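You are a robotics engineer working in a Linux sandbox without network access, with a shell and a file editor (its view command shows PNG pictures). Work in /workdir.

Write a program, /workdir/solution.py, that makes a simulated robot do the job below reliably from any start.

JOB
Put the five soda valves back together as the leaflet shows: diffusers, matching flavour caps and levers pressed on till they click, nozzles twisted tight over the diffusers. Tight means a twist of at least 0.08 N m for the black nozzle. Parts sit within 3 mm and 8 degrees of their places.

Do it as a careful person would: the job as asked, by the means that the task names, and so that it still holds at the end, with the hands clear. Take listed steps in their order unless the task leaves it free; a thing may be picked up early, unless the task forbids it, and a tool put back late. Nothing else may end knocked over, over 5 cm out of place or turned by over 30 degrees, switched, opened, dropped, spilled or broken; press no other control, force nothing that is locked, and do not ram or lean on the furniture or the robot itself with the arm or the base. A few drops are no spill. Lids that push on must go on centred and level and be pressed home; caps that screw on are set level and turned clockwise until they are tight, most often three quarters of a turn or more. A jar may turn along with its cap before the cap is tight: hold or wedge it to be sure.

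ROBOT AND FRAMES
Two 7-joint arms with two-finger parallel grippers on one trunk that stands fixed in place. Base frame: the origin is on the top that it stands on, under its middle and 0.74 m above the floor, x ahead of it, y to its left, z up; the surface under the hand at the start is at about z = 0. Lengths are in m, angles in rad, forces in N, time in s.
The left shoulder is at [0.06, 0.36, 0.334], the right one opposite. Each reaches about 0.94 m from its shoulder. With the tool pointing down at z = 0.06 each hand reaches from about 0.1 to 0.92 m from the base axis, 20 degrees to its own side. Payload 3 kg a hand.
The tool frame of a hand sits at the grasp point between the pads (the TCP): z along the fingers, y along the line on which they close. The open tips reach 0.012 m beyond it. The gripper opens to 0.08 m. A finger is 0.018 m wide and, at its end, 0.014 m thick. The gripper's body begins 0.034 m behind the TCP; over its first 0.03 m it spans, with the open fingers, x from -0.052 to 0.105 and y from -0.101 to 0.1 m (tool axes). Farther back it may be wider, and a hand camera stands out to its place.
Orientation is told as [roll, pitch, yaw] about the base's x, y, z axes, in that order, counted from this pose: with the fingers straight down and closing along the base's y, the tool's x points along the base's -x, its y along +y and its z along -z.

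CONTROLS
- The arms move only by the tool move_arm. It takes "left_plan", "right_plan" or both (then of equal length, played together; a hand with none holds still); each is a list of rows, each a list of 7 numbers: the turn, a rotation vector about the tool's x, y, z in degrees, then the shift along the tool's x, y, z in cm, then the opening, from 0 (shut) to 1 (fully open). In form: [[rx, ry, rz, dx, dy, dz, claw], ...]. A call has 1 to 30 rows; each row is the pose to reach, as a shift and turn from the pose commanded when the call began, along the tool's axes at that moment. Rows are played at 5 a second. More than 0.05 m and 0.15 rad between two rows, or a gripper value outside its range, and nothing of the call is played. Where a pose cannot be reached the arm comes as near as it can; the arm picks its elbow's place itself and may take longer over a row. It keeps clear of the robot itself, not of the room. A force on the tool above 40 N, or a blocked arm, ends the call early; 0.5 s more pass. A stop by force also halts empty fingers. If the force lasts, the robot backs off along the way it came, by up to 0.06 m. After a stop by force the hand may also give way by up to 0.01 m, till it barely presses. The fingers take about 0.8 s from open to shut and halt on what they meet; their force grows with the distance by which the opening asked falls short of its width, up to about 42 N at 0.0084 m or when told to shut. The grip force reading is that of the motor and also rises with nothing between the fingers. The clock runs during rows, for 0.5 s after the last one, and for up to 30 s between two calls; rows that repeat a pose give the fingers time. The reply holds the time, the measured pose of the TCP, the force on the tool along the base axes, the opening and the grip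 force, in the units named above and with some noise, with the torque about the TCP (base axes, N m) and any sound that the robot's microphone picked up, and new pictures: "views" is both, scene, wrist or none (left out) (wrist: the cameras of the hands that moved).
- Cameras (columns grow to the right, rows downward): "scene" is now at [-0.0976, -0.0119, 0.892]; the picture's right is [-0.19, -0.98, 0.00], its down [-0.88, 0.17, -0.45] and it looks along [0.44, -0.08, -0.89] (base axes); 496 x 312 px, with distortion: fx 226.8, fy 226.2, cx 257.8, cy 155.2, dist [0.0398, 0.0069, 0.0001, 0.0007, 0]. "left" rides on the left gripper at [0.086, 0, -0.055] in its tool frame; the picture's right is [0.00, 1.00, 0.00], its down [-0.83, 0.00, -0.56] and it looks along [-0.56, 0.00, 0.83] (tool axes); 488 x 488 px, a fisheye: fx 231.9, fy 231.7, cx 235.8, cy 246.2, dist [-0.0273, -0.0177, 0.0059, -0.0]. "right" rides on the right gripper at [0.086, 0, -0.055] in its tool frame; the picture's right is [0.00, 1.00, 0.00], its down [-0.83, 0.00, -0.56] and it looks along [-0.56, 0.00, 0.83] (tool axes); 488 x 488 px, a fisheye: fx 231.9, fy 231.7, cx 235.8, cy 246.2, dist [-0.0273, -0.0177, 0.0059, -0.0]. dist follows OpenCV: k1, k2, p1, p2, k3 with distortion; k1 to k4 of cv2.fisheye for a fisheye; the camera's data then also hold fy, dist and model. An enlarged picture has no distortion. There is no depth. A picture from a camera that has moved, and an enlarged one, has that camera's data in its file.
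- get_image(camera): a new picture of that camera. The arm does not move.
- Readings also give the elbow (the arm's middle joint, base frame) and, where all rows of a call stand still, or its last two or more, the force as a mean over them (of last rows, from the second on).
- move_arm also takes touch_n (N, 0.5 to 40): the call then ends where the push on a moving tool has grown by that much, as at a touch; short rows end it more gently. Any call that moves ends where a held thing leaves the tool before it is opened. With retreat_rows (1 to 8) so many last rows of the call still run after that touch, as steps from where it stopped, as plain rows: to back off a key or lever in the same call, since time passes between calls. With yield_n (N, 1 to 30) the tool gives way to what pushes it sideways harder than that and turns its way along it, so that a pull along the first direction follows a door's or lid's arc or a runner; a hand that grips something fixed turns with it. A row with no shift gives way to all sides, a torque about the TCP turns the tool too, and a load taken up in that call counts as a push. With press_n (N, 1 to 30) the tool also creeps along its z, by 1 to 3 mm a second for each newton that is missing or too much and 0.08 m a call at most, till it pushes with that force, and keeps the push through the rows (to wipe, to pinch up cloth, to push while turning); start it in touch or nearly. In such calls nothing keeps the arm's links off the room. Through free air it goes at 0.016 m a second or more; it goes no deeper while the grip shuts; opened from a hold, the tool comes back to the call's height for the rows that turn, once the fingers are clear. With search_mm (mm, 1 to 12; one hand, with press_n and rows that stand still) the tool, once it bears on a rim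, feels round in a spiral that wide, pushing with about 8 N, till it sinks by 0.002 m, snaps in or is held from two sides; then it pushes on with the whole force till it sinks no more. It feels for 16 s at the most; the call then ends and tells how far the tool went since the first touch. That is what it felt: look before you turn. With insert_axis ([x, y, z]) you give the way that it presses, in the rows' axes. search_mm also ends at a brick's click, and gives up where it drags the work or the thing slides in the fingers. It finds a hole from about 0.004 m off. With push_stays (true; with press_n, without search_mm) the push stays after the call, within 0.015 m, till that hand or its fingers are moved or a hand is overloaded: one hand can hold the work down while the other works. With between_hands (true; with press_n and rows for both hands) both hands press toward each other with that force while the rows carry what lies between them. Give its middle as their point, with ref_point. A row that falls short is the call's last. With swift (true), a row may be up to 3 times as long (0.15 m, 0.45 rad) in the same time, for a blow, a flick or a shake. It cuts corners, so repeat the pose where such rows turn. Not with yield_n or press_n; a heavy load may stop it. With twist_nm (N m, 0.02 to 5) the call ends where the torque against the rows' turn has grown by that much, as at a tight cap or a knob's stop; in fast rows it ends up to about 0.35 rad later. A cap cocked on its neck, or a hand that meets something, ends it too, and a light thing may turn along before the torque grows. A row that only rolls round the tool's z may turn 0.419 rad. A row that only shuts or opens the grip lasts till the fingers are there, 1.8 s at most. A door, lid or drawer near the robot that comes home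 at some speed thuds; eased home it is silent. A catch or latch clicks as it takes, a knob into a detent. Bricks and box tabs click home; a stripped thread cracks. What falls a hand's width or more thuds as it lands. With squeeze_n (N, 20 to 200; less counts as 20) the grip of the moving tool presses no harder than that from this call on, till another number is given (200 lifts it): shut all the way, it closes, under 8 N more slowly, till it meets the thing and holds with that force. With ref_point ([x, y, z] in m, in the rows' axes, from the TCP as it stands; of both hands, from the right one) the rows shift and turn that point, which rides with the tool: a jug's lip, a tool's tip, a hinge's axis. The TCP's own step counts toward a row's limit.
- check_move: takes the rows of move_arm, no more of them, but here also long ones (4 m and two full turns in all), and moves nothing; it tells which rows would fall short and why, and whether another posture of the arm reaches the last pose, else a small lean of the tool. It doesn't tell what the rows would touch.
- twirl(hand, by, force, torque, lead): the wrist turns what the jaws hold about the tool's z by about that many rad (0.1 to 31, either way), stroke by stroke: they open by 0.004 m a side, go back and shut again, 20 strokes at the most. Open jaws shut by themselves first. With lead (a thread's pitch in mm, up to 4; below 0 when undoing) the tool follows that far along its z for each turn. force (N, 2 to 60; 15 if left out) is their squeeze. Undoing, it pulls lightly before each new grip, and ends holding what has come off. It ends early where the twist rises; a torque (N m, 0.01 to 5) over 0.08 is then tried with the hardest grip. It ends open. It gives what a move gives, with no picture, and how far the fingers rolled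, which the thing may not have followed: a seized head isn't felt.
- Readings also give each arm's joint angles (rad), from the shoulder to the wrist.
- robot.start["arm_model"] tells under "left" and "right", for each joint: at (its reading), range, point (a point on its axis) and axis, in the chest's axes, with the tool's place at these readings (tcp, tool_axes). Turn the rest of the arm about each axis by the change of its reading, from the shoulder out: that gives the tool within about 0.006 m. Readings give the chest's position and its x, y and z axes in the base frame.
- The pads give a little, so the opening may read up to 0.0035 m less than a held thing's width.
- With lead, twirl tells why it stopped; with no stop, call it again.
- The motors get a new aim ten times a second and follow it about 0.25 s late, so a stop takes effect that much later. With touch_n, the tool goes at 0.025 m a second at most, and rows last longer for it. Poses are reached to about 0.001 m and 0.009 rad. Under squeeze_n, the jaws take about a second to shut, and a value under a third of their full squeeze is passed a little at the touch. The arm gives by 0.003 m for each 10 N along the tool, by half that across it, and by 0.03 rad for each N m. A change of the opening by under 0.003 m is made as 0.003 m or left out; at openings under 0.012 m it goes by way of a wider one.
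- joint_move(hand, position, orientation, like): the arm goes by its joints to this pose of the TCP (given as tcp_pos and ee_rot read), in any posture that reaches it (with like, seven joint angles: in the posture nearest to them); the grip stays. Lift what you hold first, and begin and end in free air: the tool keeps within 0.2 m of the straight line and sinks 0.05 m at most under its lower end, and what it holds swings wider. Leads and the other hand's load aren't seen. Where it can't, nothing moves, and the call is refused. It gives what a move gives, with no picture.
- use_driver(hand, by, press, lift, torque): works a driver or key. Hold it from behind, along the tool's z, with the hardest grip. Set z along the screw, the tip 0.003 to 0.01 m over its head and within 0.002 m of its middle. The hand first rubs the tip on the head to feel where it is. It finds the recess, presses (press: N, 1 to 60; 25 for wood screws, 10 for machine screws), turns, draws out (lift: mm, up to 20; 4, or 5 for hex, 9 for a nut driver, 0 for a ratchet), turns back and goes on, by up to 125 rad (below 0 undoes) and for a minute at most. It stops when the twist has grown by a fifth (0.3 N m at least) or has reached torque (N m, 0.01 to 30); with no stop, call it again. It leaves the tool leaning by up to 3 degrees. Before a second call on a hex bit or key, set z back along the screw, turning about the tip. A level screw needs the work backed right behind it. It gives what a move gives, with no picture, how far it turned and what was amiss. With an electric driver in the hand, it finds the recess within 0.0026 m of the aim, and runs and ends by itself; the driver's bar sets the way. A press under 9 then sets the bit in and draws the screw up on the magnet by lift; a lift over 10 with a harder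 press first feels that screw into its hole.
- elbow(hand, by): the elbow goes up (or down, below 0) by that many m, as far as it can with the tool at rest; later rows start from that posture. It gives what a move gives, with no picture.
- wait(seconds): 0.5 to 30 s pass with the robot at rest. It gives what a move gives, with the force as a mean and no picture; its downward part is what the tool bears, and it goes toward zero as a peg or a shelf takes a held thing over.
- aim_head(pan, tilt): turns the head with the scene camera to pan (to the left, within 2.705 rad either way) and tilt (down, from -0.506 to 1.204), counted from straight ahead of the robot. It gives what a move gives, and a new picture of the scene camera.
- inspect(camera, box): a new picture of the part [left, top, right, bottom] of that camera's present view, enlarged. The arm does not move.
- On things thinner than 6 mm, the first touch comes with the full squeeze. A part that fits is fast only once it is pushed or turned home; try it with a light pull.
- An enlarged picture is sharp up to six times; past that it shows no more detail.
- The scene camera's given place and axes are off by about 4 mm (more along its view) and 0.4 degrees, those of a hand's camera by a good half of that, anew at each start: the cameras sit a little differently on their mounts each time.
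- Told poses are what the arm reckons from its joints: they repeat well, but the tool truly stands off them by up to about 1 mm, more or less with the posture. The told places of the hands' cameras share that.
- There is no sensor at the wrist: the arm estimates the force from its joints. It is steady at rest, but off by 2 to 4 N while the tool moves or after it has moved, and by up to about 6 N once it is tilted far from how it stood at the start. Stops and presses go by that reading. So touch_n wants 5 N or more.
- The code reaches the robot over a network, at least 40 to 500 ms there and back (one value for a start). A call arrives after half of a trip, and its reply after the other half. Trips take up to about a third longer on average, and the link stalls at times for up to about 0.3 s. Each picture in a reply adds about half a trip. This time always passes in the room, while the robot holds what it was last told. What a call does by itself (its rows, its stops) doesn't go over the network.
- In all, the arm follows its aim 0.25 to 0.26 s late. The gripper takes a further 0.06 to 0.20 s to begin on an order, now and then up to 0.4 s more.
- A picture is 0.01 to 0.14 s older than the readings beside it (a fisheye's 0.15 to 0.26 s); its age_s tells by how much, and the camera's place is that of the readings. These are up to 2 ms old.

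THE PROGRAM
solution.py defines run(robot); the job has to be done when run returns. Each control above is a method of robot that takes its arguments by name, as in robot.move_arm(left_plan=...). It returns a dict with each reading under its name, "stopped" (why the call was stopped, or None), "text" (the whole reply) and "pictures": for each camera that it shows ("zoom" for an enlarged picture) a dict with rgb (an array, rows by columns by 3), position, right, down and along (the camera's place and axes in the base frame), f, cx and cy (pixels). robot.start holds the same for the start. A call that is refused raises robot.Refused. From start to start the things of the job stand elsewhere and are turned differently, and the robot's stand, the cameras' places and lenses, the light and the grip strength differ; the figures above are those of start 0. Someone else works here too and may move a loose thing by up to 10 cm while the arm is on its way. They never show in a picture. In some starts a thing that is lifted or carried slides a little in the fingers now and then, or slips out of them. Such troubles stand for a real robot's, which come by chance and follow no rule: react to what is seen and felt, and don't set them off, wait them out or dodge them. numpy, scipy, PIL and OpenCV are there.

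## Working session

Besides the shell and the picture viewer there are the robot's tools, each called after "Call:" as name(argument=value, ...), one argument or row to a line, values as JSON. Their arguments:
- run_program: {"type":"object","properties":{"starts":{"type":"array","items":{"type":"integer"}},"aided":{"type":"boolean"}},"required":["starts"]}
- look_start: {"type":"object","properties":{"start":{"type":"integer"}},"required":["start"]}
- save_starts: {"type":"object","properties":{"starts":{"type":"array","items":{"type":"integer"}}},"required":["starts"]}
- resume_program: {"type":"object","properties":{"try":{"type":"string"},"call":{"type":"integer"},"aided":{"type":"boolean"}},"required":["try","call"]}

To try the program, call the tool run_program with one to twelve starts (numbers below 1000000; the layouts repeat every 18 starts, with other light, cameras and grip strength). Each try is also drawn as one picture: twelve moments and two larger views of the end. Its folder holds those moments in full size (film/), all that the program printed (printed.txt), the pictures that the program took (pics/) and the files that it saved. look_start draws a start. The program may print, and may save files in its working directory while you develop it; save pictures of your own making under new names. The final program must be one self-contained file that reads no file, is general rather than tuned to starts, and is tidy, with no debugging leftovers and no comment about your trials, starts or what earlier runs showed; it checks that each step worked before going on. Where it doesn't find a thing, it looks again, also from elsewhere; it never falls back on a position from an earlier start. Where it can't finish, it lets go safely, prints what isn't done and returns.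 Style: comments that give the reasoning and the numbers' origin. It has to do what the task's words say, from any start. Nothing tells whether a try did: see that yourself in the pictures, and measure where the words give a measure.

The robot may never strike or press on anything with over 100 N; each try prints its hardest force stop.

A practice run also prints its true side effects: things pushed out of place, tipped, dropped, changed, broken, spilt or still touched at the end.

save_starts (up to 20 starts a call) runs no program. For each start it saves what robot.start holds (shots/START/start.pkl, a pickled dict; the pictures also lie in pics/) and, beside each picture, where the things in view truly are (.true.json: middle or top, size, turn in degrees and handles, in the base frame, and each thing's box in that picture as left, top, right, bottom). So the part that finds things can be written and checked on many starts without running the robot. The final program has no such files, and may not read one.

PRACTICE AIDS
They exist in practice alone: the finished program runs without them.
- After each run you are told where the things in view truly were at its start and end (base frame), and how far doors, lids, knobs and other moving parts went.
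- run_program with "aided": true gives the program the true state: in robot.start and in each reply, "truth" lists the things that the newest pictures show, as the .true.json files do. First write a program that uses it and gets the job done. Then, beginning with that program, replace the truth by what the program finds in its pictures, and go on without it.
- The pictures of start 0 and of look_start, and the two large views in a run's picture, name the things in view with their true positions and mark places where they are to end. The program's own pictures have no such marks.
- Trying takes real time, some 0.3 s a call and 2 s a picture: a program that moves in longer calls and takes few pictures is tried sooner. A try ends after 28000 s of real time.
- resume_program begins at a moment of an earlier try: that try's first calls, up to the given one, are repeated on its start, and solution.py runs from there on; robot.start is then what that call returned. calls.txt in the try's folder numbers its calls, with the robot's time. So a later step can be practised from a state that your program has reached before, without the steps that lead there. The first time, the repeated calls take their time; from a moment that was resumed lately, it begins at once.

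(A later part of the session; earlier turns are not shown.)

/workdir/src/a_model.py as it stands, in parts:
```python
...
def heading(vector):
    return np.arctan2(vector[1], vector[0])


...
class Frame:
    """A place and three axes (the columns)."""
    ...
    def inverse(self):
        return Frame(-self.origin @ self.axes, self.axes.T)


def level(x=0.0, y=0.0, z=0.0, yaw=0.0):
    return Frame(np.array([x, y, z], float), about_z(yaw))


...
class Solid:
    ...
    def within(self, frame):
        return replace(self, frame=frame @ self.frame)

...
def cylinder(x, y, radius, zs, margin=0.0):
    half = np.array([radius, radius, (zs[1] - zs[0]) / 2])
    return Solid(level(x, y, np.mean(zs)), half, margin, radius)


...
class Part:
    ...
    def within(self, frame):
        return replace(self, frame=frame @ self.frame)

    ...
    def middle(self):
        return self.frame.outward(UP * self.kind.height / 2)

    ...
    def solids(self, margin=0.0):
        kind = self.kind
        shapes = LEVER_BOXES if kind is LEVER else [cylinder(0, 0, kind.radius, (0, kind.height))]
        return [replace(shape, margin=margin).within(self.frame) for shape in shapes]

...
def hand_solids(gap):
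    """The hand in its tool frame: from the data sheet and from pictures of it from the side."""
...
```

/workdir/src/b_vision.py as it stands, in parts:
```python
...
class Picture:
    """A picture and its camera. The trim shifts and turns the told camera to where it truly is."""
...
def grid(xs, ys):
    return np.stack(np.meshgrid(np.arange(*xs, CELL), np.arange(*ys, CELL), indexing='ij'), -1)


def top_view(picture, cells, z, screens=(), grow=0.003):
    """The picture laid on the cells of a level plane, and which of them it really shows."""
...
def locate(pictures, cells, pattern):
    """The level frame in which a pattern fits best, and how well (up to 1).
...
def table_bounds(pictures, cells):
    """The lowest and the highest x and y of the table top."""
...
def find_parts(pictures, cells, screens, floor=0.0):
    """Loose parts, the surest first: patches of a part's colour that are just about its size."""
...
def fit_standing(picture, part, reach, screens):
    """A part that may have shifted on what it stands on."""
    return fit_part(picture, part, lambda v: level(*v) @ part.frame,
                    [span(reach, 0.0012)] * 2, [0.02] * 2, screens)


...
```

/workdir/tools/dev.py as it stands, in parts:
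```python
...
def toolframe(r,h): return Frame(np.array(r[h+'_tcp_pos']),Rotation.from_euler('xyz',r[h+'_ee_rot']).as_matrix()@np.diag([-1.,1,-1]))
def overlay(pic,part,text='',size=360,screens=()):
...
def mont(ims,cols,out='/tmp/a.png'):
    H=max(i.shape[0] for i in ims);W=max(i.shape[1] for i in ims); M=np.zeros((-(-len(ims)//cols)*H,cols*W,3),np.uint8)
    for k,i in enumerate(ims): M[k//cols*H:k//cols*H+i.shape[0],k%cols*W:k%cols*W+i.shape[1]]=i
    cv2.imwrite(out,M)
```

View /workdir/start0/pics/000_scene.png

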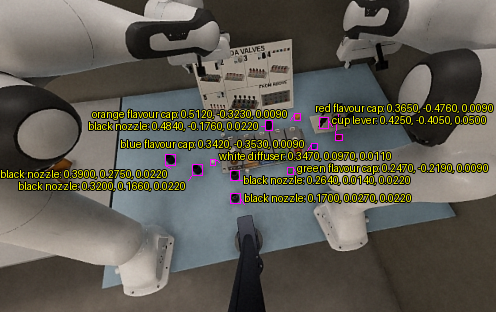

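```bash
cd /workdir && ls runs/006_start0 runs/006_start0/pics | head -70; cat runs/006_start0/calls.txt | cut -c1-220 | head -60; cat shots/0/pics/*scene*.true.json | head -60
```

```text
runs/006_start0:
calls.txt
film
film.png
pics
printed.txt
solution.py

runs/006_start0/pics:
000_left.json
000_left.png
000_right.json
000_right.png
000_scene.json
000_scene.png
003_left.json
003_left.png
005_zoom.json
005_zoom.png
008_left.json
008_left.png
010_zoom.json
010_zoom.png
012_left.json
012_left.png
013_zoom.json
013_zoom.png
016_zoom.json
016_zoom.png
018_left.json
018_left.png
019_zoom.json
019_zoom.png
021_left.json
021_left.png
023_zoom.json
023_zoom.png
026_left.json
026_left.png
028_zoom.json
028_zoom.png
030_left.json
030_left.png
031_zoom.json
031_zoom.png
034_zoom.json
034_zoom.png
039_left.json
039_left.png
041_zoom.json
041_zoom.png
045_right.json
045_right.png
046_zoom.json
046_zoom.png
049_right.json
049_right.png
051_zoom.json
051_zoom.png
053_right.json
053_right.png
1 1.6 s move_arm
2 4.7 s move_arm
3 6.6 s move_arm
4 6.7 s inspect
5 8.7 s move_arm
6 9.8 s move_arm
7 12.0 s move_arm
8 12.1 s inspect
9 15.1 s move_arm
10 16.8 s move_arm
11 16.9 s inspect
12 20.3 s move_arm
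13 20.4 s inspect
14 21.6 s move_arm
15 22.9 s move_arm
16 23.0 s inspect
17 24.6 s move_arm
18 26.9 s move_arm
19 27.0 s inspect
20 28.9 s move_arm
21 30.1 s move_arm
22 32.6 s move_arm
23 32.7 s inspect
24 34.5 s move_arm
25 36.3 s move_arm
26 36.4 s inspect
27 54.0 s move_arm
28 54.0 s inspect
29 70.5 s twirl
30 71.6 s move_arm
31 72.6 s move_arm
32 76.6 s move_arm
33 76.7 s inspect
34 79.7 s move_arm
35 84.9 s move_arm
36 85.6 s move_arm
37 85.7 s inspect
38 87.5 s move_arm
39 88.9 s move_arm
40 91.1 s move_arm
41 91.2 s inspect
42 92.3 s move_arm
43 93.0 s move_arm
{"time_s": 0.0, "things": [{"name": "white diffuser", "centre": [0.347, 0.097, 0.011], "size": [0.018, 0.018, 0.022], "yaw": -175.0, "tilt": 0, "foot_top_z": [0.0, 0.022], "box": [210, 159, 215, 165]}, {"name": "white diffuser", "centre": [0.278, -0.041, 0.011], "size": [0.018, 0.018, 0.022], "yaw": -128.0, "tilt": 0, "foot_top_z": [0.0, 0.022]}, {"name": "white diffuser", "centre": [0.594, 0.296, 0.011], "size": [0.018, 0.018, 0.022], "yaw": 70.0, "tilt": 0, "foot_top_z": [0.0, 0.022]}, {"name": "white diffuser", "centre": [0.493, -0.026, 0.011], "size": [0.018, 0.018, 0.022], "yaw": 111.0, "tilt": 0, "foot_top_z": [0.0, 0.022]}, {"name": "white diffuser", "centre": [0.472, 0.039, 0.011], "size": [0.018, 0.018, 0.022], "yaw": -174.0, "tilt": 0, "foot_top_z": [0.0, 0.022]}, {"name": "black nozzle", "centre": [0.39, 0.275, 0.022], "size": [0.033, 0.034, 0.043], "yaw": -32.0, "tilt": 0, "foot_top_z": [0.0, 0.043], "box": [165, 154, 175, 165]}, {"name": "black nozzle", "centre": [0.264, 0.014, 0.022], "size": [0.033, 0.034, 0.043], "yaw": -69.0, "tilt": 0, "foot_top_z": [0.0, 0.043], "box": [230, 170, 239, 180]}, {"name": "black nozzle", "centre": [0.32, 0.166, 0.022], "size": [0.033, 0.034, 0.043], "yaw": -40.0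, "tilt": 0, "foot_top_z": [0.0, 0.043], "box": [192, 164, 202, 175]}, {"name": "black nozzle", "centre": [0.17, 0.027, 0.022], "size": [0.033, 0.034, 0.043], "yaw": 72.0, "tilt": 0, "foot_top_z": [0.0, 0.043], "box": [230, 193, 240, 203]}, {"name": "black nozzle", "centre": [0.484, -0.176, 0.022], "size": [0.033, 0.034, 0.043], "yaw": 136.0, "tilt": 0, "foot_top_z": [0.0, 0.043], "box": [265, 120, 272, 130]}, {"name": "brown flavour cap", "centre": [0.272, -0.472, 0.009], "size": [0.024, 0.024, 0.017], "yaw": -142.0, "tilt": 0, "foot_top_z": [0.0, 0.017]}, {"name": "orange flavour cap", "centre": [0.512, -0.323, 0.009], "size": [0.024, 0.024, 0.017], "yaw": 150.0, "tilt": 0, "foot_top_z": [0.0, 0.017], "box": [294, 113, 300, 120]}, {"name": "blue flavour cap", "centre": [0.342, -0.353, 0.009], "size": [0.024, 0.024, 0.017], "yaw": -178.0, "tilt": 0, "foot_top_z": [0.0, 0.017], "box": [311, 143, 317, 149]}, {"name": "green flavour cap", "centre": [0.247, -0.219, 0.009], "size": [0.024, 0.024, 0.017], "yaw": 23.0, "tilt": 0, "foot_top_z": [0.0, 0.017], "box": [287, 167, 293, 174]}, {"name": "red flavour cap", "centre": [0.365, -0.476, 0.009], "size": [0.024, 0.024, 0.017], "yaw": 130.0, "tilt": 0, "foot_top_z": [0.0, 0.017], "box": [335, 134, 342, 140]}, {"name": "cup lever", "centre": [0.425, -0.405, 0.05], "size": [0.028, 0.008, 0.088], "yaw": -90.0, "tilt": 0, "foot_top_z": [0.006, 0.094], "box": [319, 117, 328, 128]}]}
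```

```bash
cd /workdir && cat runs/006_start0/pics/005_zoom.json; echo; cat runs/006_start0/pics/003_left.json; echo; sed -n '/^def run/,$p' runs/006_start0/solution.py; sed -n '/^def run/,$p' runs/007_start0/solution.py; cut -c1-200 runs/006_start0/printed.txt | head -50
```

```text
{"position": [0.3473, 0.0097, 0.1319], "right": [-1.0, 0.0018, 0.0026], "down": [0.003, 0.8254, 0.5645], "along": [-0.0012, 0.5645, -0.8254], "f": 1091.3, "cx": 242.9, "cy": 224.5, "age_s": 0.22}
{"position": [0.3473, 0.0097, 0.1319], "right": [-1.0, 0.0018, 0.0026], "down": [0.003, 0.8254, 0.5645], "along": [-0.0011, 0.5645, -0.8254], "f": 231.9, "cx": 235.8, "cy": 246.2, "fy": 231.7, "dist": [-0.0273, -0.0177, 0.0059, -0.0], "model": "fisheye", "age_s": 0.219}
def run(robot):
    b=B(robot)
    def pick(h,x,y,z,yaw,op,top=0.13):
        b.go(h,[x,y,max(top,0.15)],down(yaw),claw=1)
        pic=b.go(h,[x,y,z+0.06],hold=2,views='wrist')['pictures'][h]
        b.zoom(h,pic,[x,y,z*0.6],50,tag='part')
        b.go(h,[x,y,z],claw=op,hold=2,step=0.02)
        b.go(h,claw=0,tag='shut')
        pic=b.go(h,[x,y,top],hold=2,views='wrist',tag='lift',step=0.02)['pictures'][h]
        b.zoom(h,pic,[x,y,top-0.01],60,tag='held')
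    h='left'
    b.go(h,[0.35,0.1,0.33])
    pick(h,0.347,0.097,0.016,1.57,0.55)
    b.go(h,[0.365,0.006,0.13],down(0))
    pic=b.go(h,[0.365,0.006,0.0685+0.016+0.003],hold=3,views='wrist',step=0.02)['pictures'][h]; b.zoom(h,pic,[0.365,0.006,0.07],50,tag='over')
    b.go(h,hold=3,press_n=25,search_mm=3,tag='press')
    b.zoom(h,pic,[0.365,0.006,0.075],50,tag='on')
    b.go(h,claw=0.6); pic=b.go(h,[0.365,0.006,0.13],hold=2,views='wrist')['pictures'][h]; b.zoom(h,pic,[0.365,0.006,0.07],50,tag='done')
    pick(h,0.32,0.166,0.02,0,0.8)
    b.go(h,[0.365,0.006,0.13],down(0))
    pic=b.go(h,[0.365,0.006,0.057+0.02+0.003],hold=3,views='wrist',step=0.02)['pictures'][h]; b.zoom(h,pic,[0.365,0.006,0.07],60,tag='over')
    b.go(h,hold=3,press_n=10,search_mm=3,tag='press')
    b.zoom(h,pic,[0.365,0.006,0.075],60,tag='on')
    b.call('twirl',h,hand=h,by=8,force=30,torque=0.12,lead=2); b.cmd[h]=b.pose(h)
    b.go(h,claw=0.8); b.go(h,[0.365,0.006,0.15]); pic=b.go(h,R=down(0),hold=2,views='wrist')['pictures'][h]; b.zoom(h,pic,[0.365,0.006,0.07],50,tag='done')
    b.go(h,[0.35,0.4,0.25])
    h='right'
    pick(h,0.272,-0.472,0.016,0,0.7)
    b.go(h,[0.3135,0.006,0.13],down(0))
    pic=b.go(h,[0.3135,0.006,0.060+0.016+0.003],hold=3,views='wrist',step=0.02)['pictures'][h]; b.zoom(h,pic,[0.3135,0.006,0.065],60,tag='over')
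    b.go(h,hold=3,press_n=25,search_mm=3,tag='press')
    b.zoom(h,pic,[0.3135,0.006,0.07],60,tag='on')
    b.go(h,claw=0.6); pic=b.go(h,[0.3135,0.006,0.15],hold=2,views='wrist')['pictures'][h]; b.zoom(h,pic,[0.3135,0.006,0.06],50,tag='done')
    pick(h,0.425,-0.405,0.082,1.5708,0.4,top=0.2)
    b.go(h,[0.4167,0.006,0.2])
    pic=b.go(h,[0.4167,0.006,0.068+0.076+0.003],hold=3,views='wrist',step=0.02)['pictures'][h]; b.zoom(h,pic,[0.4167,0.006,0.09],70,tag='over')
    b.go(h,hold=3,press_n=25,search_mm=3,tag='press')
    b.zoom(h,pic,[0.4167,0.006,0.09],70,tag='on')
    b.go(h,claw=0.5); pic=b.go(h,[0.4167,0.006,0.2],hold=2,views='wrist')['pictures'][h]; b.zoom(h,pic,[0.38,0.006,0.08],90,tag='done')
    b.save()
def run(robot):
    b=B(robot)
    def pick(h,x,y,z,yaw,op,top=0.13):
        b.go(h,[x,y,max(top,0.15)],down(yaw),claw=1)
        pic=b.go(h,[x,y,z+0.06],hold=2,views='wrist')['pictures'][h]
        b.zoom(h,pic,[x,y,z*0.6],60,tag='part')
        b.go(h,claw=op)
        b.go(h,[x,y,z],claw=op,hold=2,step=0.02)
        b.go(h,claw=0,tag='shut')
        pic=b.go(h,[x,y,top],hold=2,views='wrist',tag='lift',step=0.02)['pictures'][h]
        b.zoom(h,pic,[x,y,top-z*0.4],70,tag='held')
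    h='right'
    pick(h,0.247,-0.219,0.016,0.6,0.7) if 0 else pick(h,0.342,-0.353,0.016,1.57,0.6)
    b.go(h,[0.3135,-0.13,0.13],down(0))
    pic=b.go(h,[0.3135,-0.13,0.060+0.016+0.003],hold=3,views='wrist',step=0.02)['pictures'][h]; b.zoom(h,pic,[0.3135,-0.13,0.065],60,tag='over')
    r=b.go(h,hold=3,press_n=25,search_mm=3,tag='press'); print({k:v for k,v in r.items() if k not in('truth','text') and not k.startswith(('left','right_'))})
    b.zoom(h,pic,[0.3135,-0.13,0.07],60,tag='on')
    b.go(h,claw=0.6); pic=b.go(h,[0.3135,-0.13,0.15],hold=2,views='wrist')['pictures'][h]; b.zoom(h,pic,[0.3135,-0.13,0.06],50,tag='done')
    pick(h,0.425,-0.405,0.082,1.5708,0.4,top=0.2)
    b.go(h,[0.4167,0.006,0.2])
    pic=b.go(h,[0.4167,0.006,0.068+0.076+0.003],hold=3,views='wrist',step=0.02)['pictures'][h]; b.zoom(h,pic,[0.4167,0.006,0.09],70,tag='over')
    b.go(h,hold=3,press_n=25,search_mm=3,tag='press')
    b.zoom(h,pic,[0.4167,0.006,0.09],70,tag='on')
    b.go(h,claw=0.5); pic=b.go(h,[0.4167,0.006,0.2],hold=2,views='wrist')['pictures'][h]; b.zoom(h,pic,[0.40,0.006,0.09],90,tag='done')
    print({k:v for k,v in robot.check_move(right_plan=[[0,0,0,0,0,-10,1],[0,0,0,20,0,-10,1]]).items() if k!="truth"})
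    print({k:v for k,v in robot.check_move(right_plan=[[0,0,0,0,0,-10,1],[0,0,0,-70,0,-10,1]]).items() if k!="truth"})
    b.go(h,[0.4,-0.4,0.35],down(0))
    b.go(h,[0.2,-0.72,0.35],down(-1.2))
    b.go('left',[0.2,0.72,0.35],down(1.2))
    for pan,tilt in [(0,1.1),(0,0.5),(1.3,0.6),(-1.3,0.6),(2.5,0.7),(-2.5,0.7)]:
        b.call('aim_head',h,pan=pan,tilt=tilt)
    b.save()
move_arm 1.6 [0.3503, 0.1003, 0.3297] [-0.002, -0.003, 0.002] [2.1, 0.4, -1.0] [0.15, 0.23, -0.08] 0.08 0.0 None []
move_arm 4.7 [0.3467, 0.0971, 0.1497] [0.005, -0.003, 1.574] [2.5, -0.1, 1.3] [0.18, 0.26, 0.18] 0.08 0.0 None []
move_arm 6.6 [0.3471, 0.0966, 0.0765] [0.003, -0.002, 1.571] [1.9, 1.3, -0.1] [0.11, 0.16, 0.14] 0.08 0.0 None []
move_arm 8.7 [0.3463, 0.097, 0.0156] [0.003, -0.002, 1.569] [-0.4, 0.5, 0.3] [-0.12, -0.07, 0.16] 0.044 0.1 None []
shut 9.8 [0.3463, 0.097, 0.0156] [0.003, -0.002, 1.569] [-0.3, 0.6, 0.4] [-0.12, -0.06, 0.17] 0.017 42.1 None []
lift 12.0 [0.3471, 0.0969, 0.1299] [0.003, -0.002, 1.569] [-0.1, 2.3, -0.8] [-0.27, 0.07, -0.17] 0.017 41.8 None []
move_arm 15.1 [0.3655, 0.0062, 0.13] [0.002, -0.002, 0.002] [1.5, 3.8, -0.9] [-0.39, 0.23, -0.09] 0.017 42.0 None []
move_arm 16.8 [0.365, 0.0058, 0.0874] [0.002, -0.002, 0.003] [1.0, 2.3, 1.4] [-0.08, 0.02, -0.07] 0.017 42.1 None []
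press 20.3 [0.3652, 0.0063, 0.0719] [-0.002, -0.003, 0.001] [1.2, 0.0, 2.8] [-0.05, 0.1, 0.24] 0.017 41.9 stopped in row 4 (left hand): it sank and bears again, or is held from two sides; the commande
move_arm 21.6 [0.3652, 0.0063, 0.0718] [-0.002, -0.003, 0.001] [0.7, 0.4, 2.2] [-0.09, 0.08, 0.23] 0.048 0.1 None []
move_arm 22.9 [0.3647, 0.0059, 0.1295] [-0.002, -0.003, 0.001] [1.6, 1.4, -0.3] [0.11, 0.06, -0.13] 0.048 0.0 None []
move_arm 24.6 [0.3202, 0.1666, 0.1498] [-0.005, -0.007, 0.002] [0.3, -1.0, -0.3] [0.29, 0.09, -0.04] 0.08 0.1 None []
move_arm 26.9 [0.3193, 0.1661, 0.0799] [0.002, 0.0, 0.002] [-0.4, 0.6, -0.6] [-0.14, -0.05, 0.11] 0.08 0.0 None []
move_arm 28.9 [0.3194, 0.1659, 0.0197] [0.002, 0.0, 0.002] [2.8, 1.2, 0.5] [-0.05, 0.25, 0.13] 0.064 0.1 None []
shut 30.1 [0.3194, 0.1659, 0.0197] [0.002, 0.0, 0.002] [2.8, 1.1, 0.5] [-0.06, 0.24, 0.13] 0.0324 42.0 None []
lift 32.6 [0.3198, 0.1659, 0.13] [0.002, 0.0, 0.002] [-0.6, 1.0, -1.2] [0.04, -0.27, -0.16] 0.0324 41.5 None []
move_arm 34.5 [0.3649, 0.0052, 0.1292] [0.002, 0.0, 0.002] [1.8, 2.1, -0.1] [-0.1, 0.2, -0.2] 0.0324 41.7 None []
move_arm 36.3 [0.3647, 0.0063, 0.0794] [0.002, 0.0, 0.002] [1.3, 1.8, 1.7] [-0.09, 0.2, 0.18] 0.0324 42.2 None []
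press 54.0 [0.3639, 0.0061, 0.072] [0.01, 0.003, -0.016] [0.1, 0.4, 11.8] [-0.19, 0.27, 0.06] 0.0324 41.9 None ['the left tool went since the first touch: [0.0001, 0.0, -0.0001]']
twirl 70.5 [0.365, 0.0064, 0.0694] [-0.003, 0.012, -2.051] [1.8, 2.2, -0.7] [-0.19, 0.21, -0.08] 0.05 0.0 the twist at the wrist rose to the torque asked for ['fingers rolled: 2.688', 'strokes: 3']
move_arm 71.6 [0.365, 0.0064, 0.0693] [-0.003, 0.012, -2.051] [1.9, 2.1, -0.8] [-0.16, 0.21, -0.08] 0.064 0.1 None []
move_arm 72.6 [0.3651, 0.0058, 0.1496] [-0.002, 0.012, -2.051] [1.7, 1.5, -0.3] [0.14, 0.02, -0.08] 0.064 0.0 None []
move_arm 76.6 [0.3653, 0.0058, 0.1496] [0.003, 0.004, 0.002] [0.4, 2.4, 0.4] [-0.12, -0.02, 0.13] 0.064 0.0 None []
move_arm 79.7 [0.3489, 0.3993, 0.2497] [-0.003, 0.002, 0.0] [0.2, 0.3, 1.0] [0.17, -0.18, 0.0] 0.064 0.0 None []
move_arm 84.9 [0.2878, -0.4742, 0.1625] [0.0, 0.0, 0.0] [-1.3, 2.2, 1.4] [-0.1, -0.08, -0.05] 0.08 0.0 None ['right hand out of reach, approached as far as the arm can: row 7 (row 7: joint 2, 4 at its
move_arm 85.6 [0.2899, -0.4746, 0.1381] [0.004, 0.011, 0.0] [-0.2, 1.3, 1.4] [-0.21, 0.04, 0.02] 0.08 0.1 None ['right hand out of reach, approached as far as the arm can: row 1 (row 1: joint 2, 4 at 
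move_arm 87.5 [0.2896, -0.4747, 0.0779] [0.002, 0.009, 0.0] [0.0, 2.2, 1.0] [-0.24, 0.08, 0.17] 0.056 0.1 None []
shut 88.9 [0.2896, -0.4747, 0.0779] [0.002, 0.009, 0.0] [-0.1, 2.4, 0.5] [-0.24, 0.06, 0.18] 0.0 33.1 None []
lift 91.1 [0.2903, -0.4754, 0.1921] [0.002, 0.009, 0.0] [-0.9, 1.3, -0.7] [-0.19, -0.05, -0.04] 0.0 32.6 None []
move_arm 92.3 [0.2957, -0.423, 0.1925] [0.0, 0.009, 0.0] [0.2, 1.4, 2.3] [-0.35, -0.01, 0.01] 0.0 32.8 None ["right hand out of reach, approached as far as the arm can: row 2 (row 2: the arm would mee
move_arm 93.0 [0.2982, -0.4229, 0.1847] [0.004, 0.017, 0.0] [0.3, 1.7, 2.2] [-0.2, 0.05, 0.04] 0.0 32.0 None ['right hand out of reach, approached as far as the arm can: row 1 (row 1: joint 2, 4 at it
Traceback (most recent call last):
  File "solution.py", line 74, in run
    pic=b.go(h,[0.3135,0.006,0.060+0.016+0.003],hold=3,views='wrist',step=0.02)['pictures'][h]; b.zoom(h,pic,[0.3135,0.006,0.065],60,tag='over')
                                                                                                ~~~~~~^^^^^^^^^^^^^^^^^^^^^^^^^^^^^^^^^^^^^^^^^^
  File "solution.py", line 43, in zoom
    return s.call('inspect','left',tag,camera=cam,box=[int(u-w),int(v-hh),int(u+w),int(v+hh)])
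           ~~~~~~^^^^^^^^^^^^^^^^^^^^^^^^^^^^^^^^^^^^^^^^^^^^^^^^^^^^^^^^^^^^^^^^^^^^^^^^^^^^^
  File "solution.py", line 26, in call
    r=getattr(s.robot,name)(**kw)
Refused: 544 is not a number from 0 to 488
```

```bash
cd /workdir && cat > /tmp/h.py <<'E'
exec(open('/workdir/tools/dev.py').read())
import json
np.set_printoptions(precision=4,suppress=True)
ims=[]
def load(run,n):
    d=json.load(open(f'runs/{run}/pics/{n:03d}_zoom.json')); d['rgb']=cv2.imread(f'runs/{run}/pics/{n:03d}_zoom.png')[...,::-1]; return d
def tool_of(d):
    cam=Frame(np.array(d['position']),np.c_[d['right'],d['down'],d['along']])
    m=Frame(np.array([0.0867,0,-0.0552]),np.c_[[0,1,0],[-0.8254,0,-0.5645],[-0.5645,0,0.8254]])
    return cam@m.inverse()
for n,kind,col,pos,gap in [(5,DIFFUSER,'white',(0.347,0.097,0),0.08),(10,DIFFUSER,'white',(0.347,0.097,0.114),0.018),(13,DIFFUSER,'white',(0.365,0.006,0.0718),0.018),(19,DIFFUSER,'white',(0.365,0.006,0.056),0.048),
  (23,NOZZLE,'black',(0.32,0.166,0),0.08),(28,NOZZLE,'black',(0.32,0.166,0.11),0.033),(31,NOZZLE,'black',(0.365,0.006,0.0597),0.033),(41,NOZZLE,'black',(0.365,0.006,0.05),0.064)]:
    d=load('006_start0',n); tf=tool_of(d); pic=Picture(d,screens=[x.within(tf) for x in hand_solids(gap)[:7]])
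    part=Part(kind,col,level(*pos)); t1=time.time()
    q,sup=fit_standing(pic,part,0.012,[]); ims.append(overlay(pic,q,'%s %.2f %s %.1fs'%(n,sup,np.round((q.middle-part.middle)*1000,1),time.time()-t1),size=440))
mont(ims,4)
E
python /tmp/h.py
```

```text
(no output)
```

View /tmp/a.png

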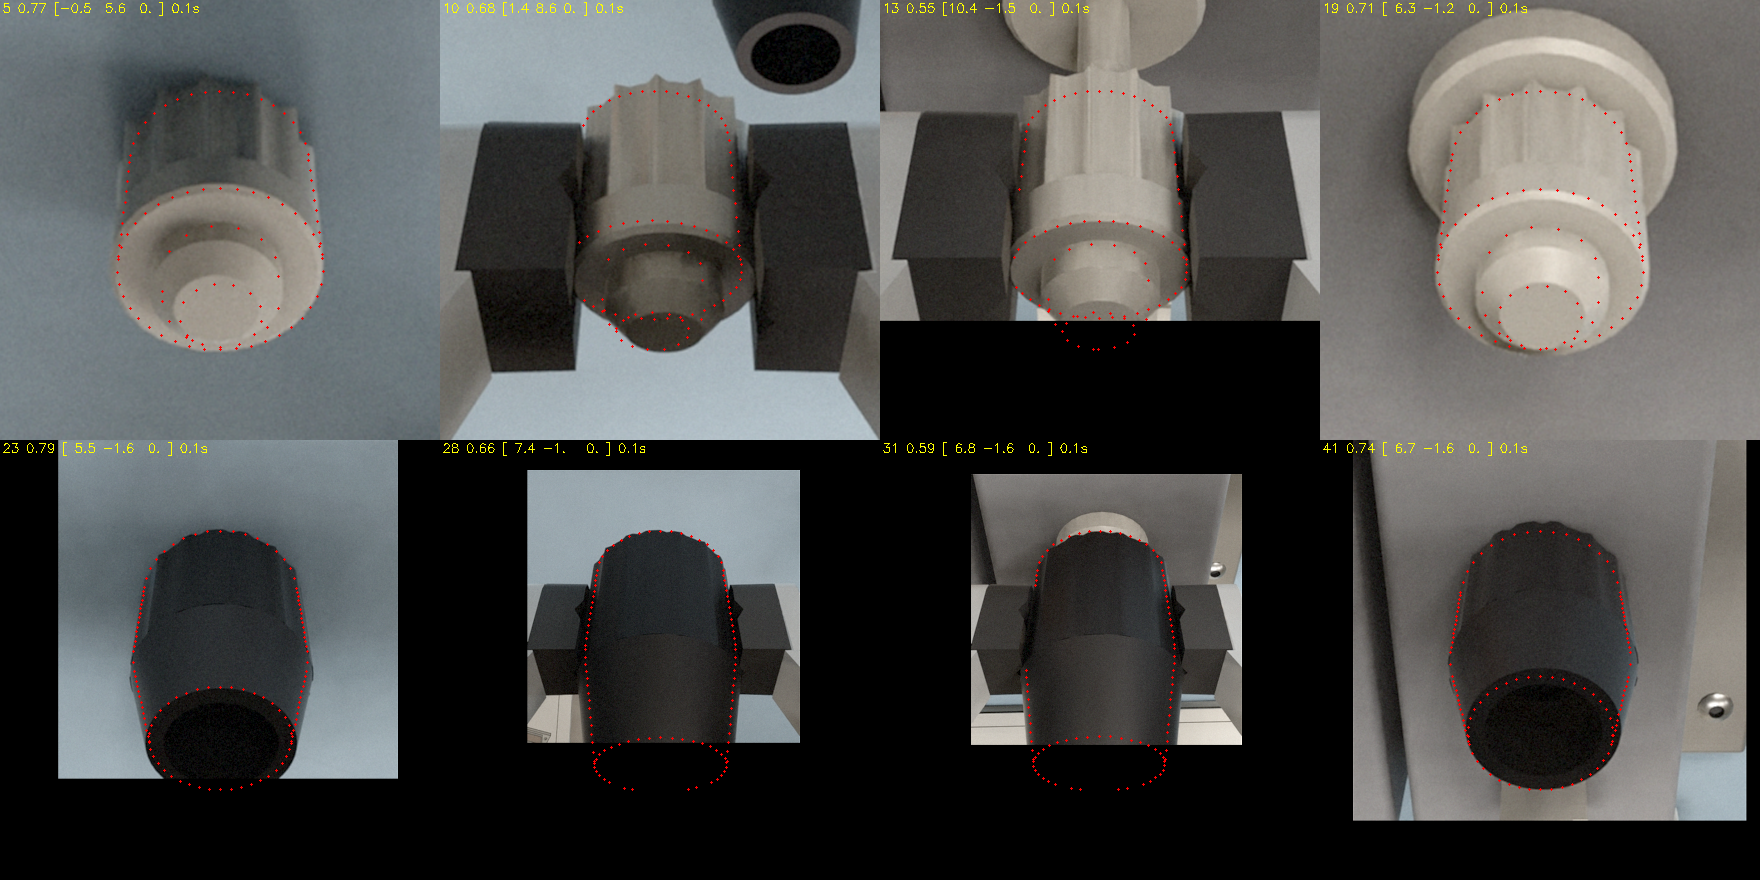

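```bash
cd /workdir && cat > /tmp/g.py <<'E'
exec(open('/workdir/tools/dev.py').read())
np.set_printoptions(precision=4,suppress=True)
ims=[]
for s in (20,32):
    L=pickle.load(open(f'runs/010_start{s}/log.pkl','rb')); hd=[r for t,r in L if t=='head'][0]
    P=[Picture(r['pictures']['zoom'],screens=[x.within(toolframe(hd,t[4:])) for x in hand_solids(0.08)[:7]]) for t,r in L if t in('zoomleft','zoomright')]
    H=[Picture(r['pictures']['zoom']) for t,r in L if t=='zoomscene']
    t0=time.time(); cells=grid((0,0.95),(-1,1)); lo,hi=table_bounds(P+H,cells); print(lo,hi,time.time()-t0)
    cells=grid((0.0,hi[0]),(lo[1],hi[1])); F=[]
    for pat in (BLOCK_PATTERN,RACK_PATTERN,LEAFLET_PATTERN):
        f,sc=locate(P,cells,pat); print(f.origin,heading(f.axes[:,0]),sc,time.time()-t0); F.append(f)
    S=[x.within(f) for f,g in zip(F,(block_solids,rack_solids,leaflet_solids)) for x in g()]
    S+=[x for xy in RACK_SOCKETS for x in Part(LEVER,'black',F[1]@level(*xy,RACK_TOP)).solids()]
    S+=[cylinder(0.05,y,0.09,(0,0.35)) for y in (0.36,-0.36)]+[box((-0.1,0.06),(y-0.1,y+0.1),(0,0.14)) for y in (0.36,-0.36)]+[cylinder(0,0,0.06,(0,0.15))]
    parts=find_parts(P,cells,S)
    for pp in (P[:2],P[2:]):
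        V=[top_view(p,cells,0.015,S) for p in pp]; V0=[top_view(p,cells,0.015) for p in pp]
        im=np.where(V0[0][1][...,None],V[0][0],V[1][0]*V0[1][1][...,None]); seen=V[0][1]|V[1][1]
        im=np.ascontiguousarray((im*np.where(seen[...,None],1,[0.7,0.4,0.7]))[...,::-1].astype(np.uint8))
        for k,p in enumerate(parts):
            c=((p.middle[:2]-cells[0,0])/CELL)[::-1].astype(int); cv2.circle(im,tuple(map(int,c)),14,(0,255,255),1)
        im=im[::-1,::-1].copy()
        for k,p in enumerate(parts):
            c=np.array(im.shape[1::-1])-((p.middle[:2]-cells[0,0])/CELL)[::-1].astype(int); cv2.putText(im,'%d%s'%(k,p.colour[:3]),(int(c[0]+12),int(c[1]+5)),0,0.45,(0,255,255))
        ims.append(cv2.resize(im,None,fx=1.3,fy=1.3))
mont(ims,2)
E
python /tmp/g.py
```

```text
[ 0.    -0.538] [0.744 0.774] 0.5283374786376953
[0.316 0.118 0.   ] 0.0 0.82791805 0.8940365314483643
[ 0.404 -0.216  0.   ] 0.026179938779914945 0.6146313 1.3047189712524414
[0.516 0.158 0.   ] -0.026179938779914945 0.8177992 1.9165151119232178
[ 0.    -0.886] [0.748 0.406] 0.4944319725036621
[ 0.314 -0.228  0.   ] 0.0 0.80067897 0.8618466854095459
[ 0.404 -0.562  0.   ] -0.026179938779914945 0.6740473 1.2609202861785889
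[ 0.528 -0.202  0.   ] 0.026179938779914945 0.7998342 1.8599646091461182
```

View /tmp/a.png

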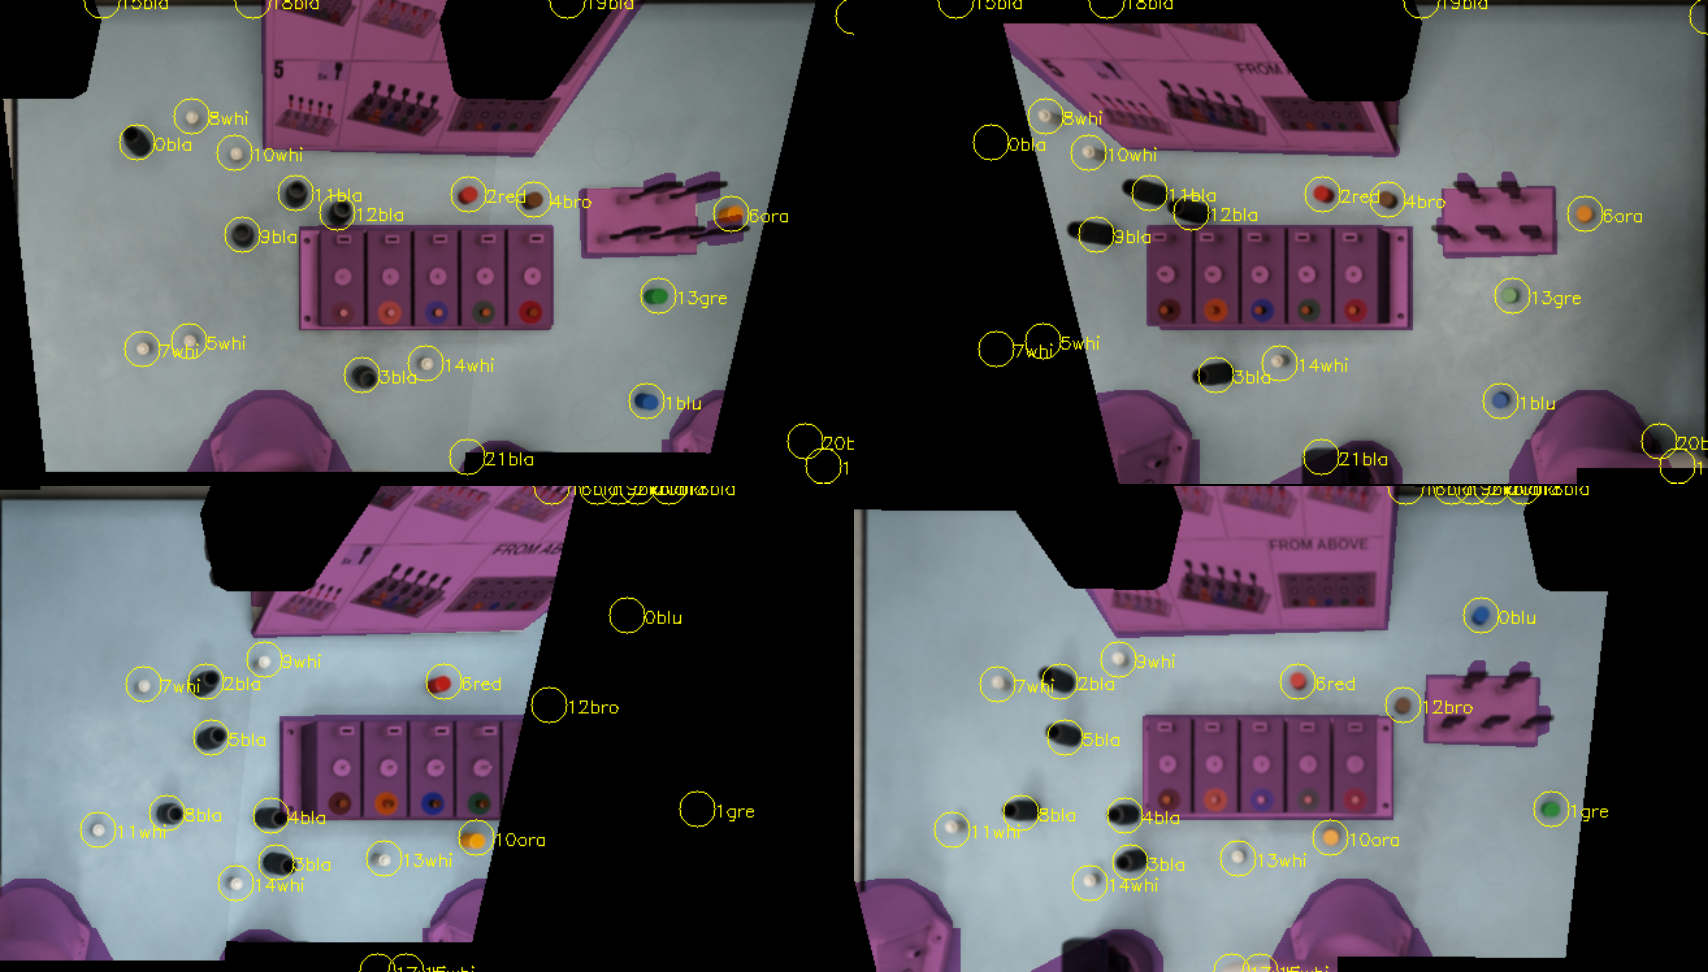

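```bash
cd /workdir && cat > /tmp/t.py <<'E'
import pickle,numpy as np
seen=set()
for run in ('007','009'):
    L=pickle.load(open(f'runs/{run}_start0/log.pkl','rb'))
    for t,r in L:
        if r.get('stopped'):
            d={k:v for k,v in r.items() if k not in('truth','text','pictures') and not k.startswith(('left_','right_','chest','head','clock'))}
            print(t,d)
print(L[0][1]['text'])
s=pickle.load(open('shots/3/start.pkl','rb')); print(s['arm_model']['left']); 
for i in range(18):
    s=pickle.load(open(f'shots/{i}/start.pkl','rb')); print(i,s['left_tcp_pos'],s['left_ee_rot'],s['right_tcp_pos'],s['right_ee_rot'],s['chest position'])
E
python /tmp/t.py; grep -h "reach" runs/007_start0/printed.txt | cut -c1-900
```

```text
press {'stopped': 'stopped in row 4 (right hand): the force on the tool passed its limit at 40 N (the readings are from after the stop); the commanded pose is now the measured one', "right joints allow a turn about the tool's z of": [2.094, -4.538], 'the right tool went since the first touch': [-0.0021, -0.0006, 0.0], 'stops so far': '1, the hardest at 40 N', 'stopped in row 4 (right hand)': 'the force on the tool passed its limit at 40 N (the readings are from after the stop); the commanded pose is now the measured one'}
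press {'stopped': 'stopped in row 4 (right hand): it sank and bears again, or is held from two sides; the commanded pose is now the measured one', "right joints allow a turn about the tool's z of": [3.491, -2.967], 'the right tool went since the first touch': [-0.0011, -0.0017, -0.0013], 'heard': 'snap', 'stops so far': '1, the hardest at 40 N', 'stopped in row 4 (right hand)': 'it sank and bears again, or is held from two sides; the commanded pose is now the measured one'}
twirl 0.05 {'stopped': 'the twist at the wrist rose to the torque asked for', 'fingers rolled': 1.536, 'strokes': 3}
twirl 0.09 {'stopped': 'the twist at the wrist rose to the torque asked for', 'fingers rolled': 0.035, 'strokes': 2}
twirl 0.12 {'stopped': 'the twist at the wrist rose to the torque asked for', 'fingers rolled': 0.017, 'strokes': 2}
twirl 0.20 {'stopped': 'the twist at the wrist rose to the torque asked for', 'fingers rolled': 0.157, 'strokes': 2}
twirl 0.30 {'stopped': 'the twist at the wrist rose to the torque asked for', 'fingers rolled': 0.017, 'strokes': 2}
twirl 0.45 {'stopped': 'the twist at the wrist rose to the torque asked for', 'fingers rolled': 3.718, 'strokes': 3}
twirl 0.70 {'stopped': 'the twist at the wrist rose to the torque asked for', 'fingers rolled': 2.513, 'strokes': 4}
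twirl 1.20 {'stopped': 'it turns too hard, or the strokes slip, at about 0.91 N m', 'fingers rolled': 2.321, 'strokes': 4}
clock: 38.7
left_tcp_pos: [0.3638, 0.0063, 0.0723]
left_ee_rot: [0.002, 0.0, 0.001]
left_contact_force: [1.2, 0.7, 0.9]
left_mean force: [1.48, 1.59, 1.55]
left_torque: [-0.13, 0.2, 0.03]
left_finger_gap: 0.0324
left_grip_force: 41.8
left_joint angles: [-1.372, -0.456, 2.34, 2.45, 0.75, 0.482, 0.33]
left_elbow: [0.0801, 0.1608, 0.5921]
right_tcp_pos: [0.48, -0.4944, 0.3209]
right_ee_rot: [0.0, 0.0, 0.0]
right_contact_force: [-1.6, 0.7, -0.3]
right_mean force: [-1.52, 0.7, -0.31]
right_torque: [-0.07, -0.21, -0.01]
right_finger_gap: 0.08
right_grip_force: 0.1
right_joint angles: [-0.326, -0.305, 0.016, 2.431, 0.005, 1.016, -0.314]
right_elbow: [0.0449, -0.3529, 0.66]
left joints allow a turn about the tool's z of: [4.189, -1.92]
chest position: [-0.0002, 0.0002, 0.3342]
chest axes: [[1.0, 0.0, 0.0], [0.0, 1.0, 0.0], [0.0, 0.0, 1.0]]
head pan, tilt: [-0.188, 1.101]
{'at': [0.35448, -0.0651, 0.13125, 2.19353, 0.00995, 1.01247, 0.48014], 'range': [[-2.86234, 2.86234], [-1.72788, 1.72788], [-2.86234, 2.86234], [0.10472, 3.03687], [-2.86234, 2.86234], [-0.57596, 3.12414], [-3.64774, 2.07694]], 'point': [[0.06, 0.36, 0.0], [0.06, 0.36, 0.0], [0.0407, 0.3671, 0.3154], [0.1135, 0.3287, 0.3207], [0.4408, 0.1573, 0.1873], [0.4408, 0.1573, 0.1873], [0.5189, 0.1167, 0.0803]], 'axis': [[0.0, 0.0, -1.0], [0.3471, 0.9378, 0.0], [0.061, -0.0226, -0.9979], [0.4666, 0.8845, 0.0085], [-0.7523, 0.3918, 0.5296], [0.4619, 0.8869, 0.0001], [-0.0002, 0.0, 1.0]], 'slides': [False, False, False, False, False, False, False], 'tcp': [0.5189, 0.1167, -0.0197], 'tool_axes': [[-1.0, 0.0001, -0.0002], [0.0001, 1.0, 0.0], [0.0002, 0.0, -1.0]]}
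0 [0.5571, 0.0533, 0.3265] [0.0, 0.0, 0.001] [0.4801, -0.4942, 0.3209] [0.0, 0.0, 0.0] [-0.0002, 0.0002, 0.3342]
1 [0.5281, 0.1605, 0.3326] [0.0, 0.0, 0.0] [0.5422, -0.3007, 0.3079] [0.0, 0.0, 0.0] [0.0, -0.0001, 0.3339]
2 [0.3411, 0.4325, 0.3432] [0.0, 0.0, 0.0] [0.6153, 0.0062, 0.2894] [0.0, 0.0, 0.002] [-0.0001, 0.0, 0.3342]
3 [0.519, 0.1167, 0.3144] [0.0, 0.0, 0.0] [0.5441, -0.3647, 0.2692] [0.0, 0.0, 0.0] [-0.0001, -0.0002, 0.3339]
4 [0.6133, 0.1004, 0.3659] [0.0, 0.0, 0.0] [0.4966, -0.3326, 0.3334] [0.0, -0.001, 0.002] [-0.0001, 0.0001, 0.3339]
5 [0.5941, 0.2038, 0.3297] [0.0, 0.0, 0.0] [0.614, -0.3168, 0.3485] [0.0, 0.0, 0.002] [0.0001, 0.0002, 0.3341]
6 [0.6287, 0.1082, 0.3674] [0.0, -0.002, 0.0] [0.5128, -0.2516, 0.34] [0.0, 0.0, 0.0] [0.0002, -0.0, 0.3341]
7 [0.5461, 0.1606, 0.2711] [-0.002, 0.0, 0.003] [0.4695, -0.2258, 0.345] [0.0, 0.002, 0.002] [-0.0, 0.0002, 0.3339]
8 [0.5554, 0.319, 0.3644] [0.0, 0.0, 0.0] [0.6051, -0.1905, 0.324] [0.002, 0.0, -0.002] [0.0, 0.0001, 0.3342]
9 [0.5057, 0.2687, 0.3687] [0.0, 0.0, 0.0] [0.5081, -0.1296, 0.344] [0.005, 0.0, 0.0] [-0.0, -0.0, 0.3341]
10 [0.5821, 0.3364, 0.3662] [0.0, 0.0, 0.0] [0.5819, -0.1183, 0.275] [0.0, 0.0, 0.002] [0.0001, 0.0, 0.3341]
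11 [0.4952, 0.2273, 0.2834] [0.0, 0.0, 0.0] [0.532, -0.1741, 0.2835] [0.0, 0.0, 0.0] [0.0002, 0.0, 0.334]
12 [0.5036, 0.155, 0.3575] [0.0, 0.0, 0.0] [0.4811, -0.3672, 0.2777] [0.0, 0.0, 0.002] [0.0001, 0.0003, 0.3341]
13 [0.6078, 0.324, 0.3619] [0.0, 0.0, 0.0] [0.6049, -0.1506, 0.3366] [0.0, 0.0, 0.0] [0.0, -0.0, 0.3341]
14 [0.5498, -0.0423, 0.3561] [0.0, 0.0, 0.0] [0.3978, -0.523, 0.3735] [0.0, 0.0, 0.002] [0.0001, 0.0, 0.3337]
15 [0.5499, 0.1052, 0.2982] [0.0, 0.0, 0.0] [0.4862, -0.2426, 0.3233] [0.0, 0.0, 0.0] [0.0001, -0.0002, 0.3338]
16 [0.6126, 0.3154, 0.3272] [0.0, 0.0, 0.0] [0.5486, -0.1504, 0.2977] [0.0, 0.0, 0.0] [0.0001, 0.0001, 0.3341]
17 [0.5164, 0.4319, 0.301] [0.0, 0.0, 0.0] [0.5556, -0.0678, 0.2918] [0.0, 0.0, 0.0] [0.0001, -0.0001, 0.334]
move_arm 84.5 [0.342, -0.3528, 0.0794] [0.002, -0.002, 1.569] [-1.4, 2.8, 0.7] [-0.17, -0.11, -0.06] 0.08 0.1 None ["right hand out of reach, approached as far as the arm can: row 2 (row 2: the arm would meet the robot's body; short by 0.003 m and 0.0 rad)"]
move_arm 86.6 [0.3419, -0.353, 0.0793] [0.002, -0.002, 1.567] [-1.9, 2.5, 1.0] [-0.14, -0.22, 0.03] 0.048 0.1 None ["right hand out of reach, approached as far as the arm can: row 1 (row 1: the arm would meet the robot's body; short by 0.015 m and 0.0 rad)"]
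{'stopped': None, 'text': 'every row is in reach', 'every row is in reach': '', 'pictures': {}}
{'stopped': None, 'text': 'right hand would fall short: row 2 (row 2: the arm would meet the other arm; short by 0.458 m and 0.0 rad; no clear posture reaches the last pose from here)', 'right hand would fall short': 'row 2 (row 2: the arm would meet the other arm; short by 0.458 m and 0.0 rad; no clear posture reaches the last pose from here)', 'pictures': {}}
```

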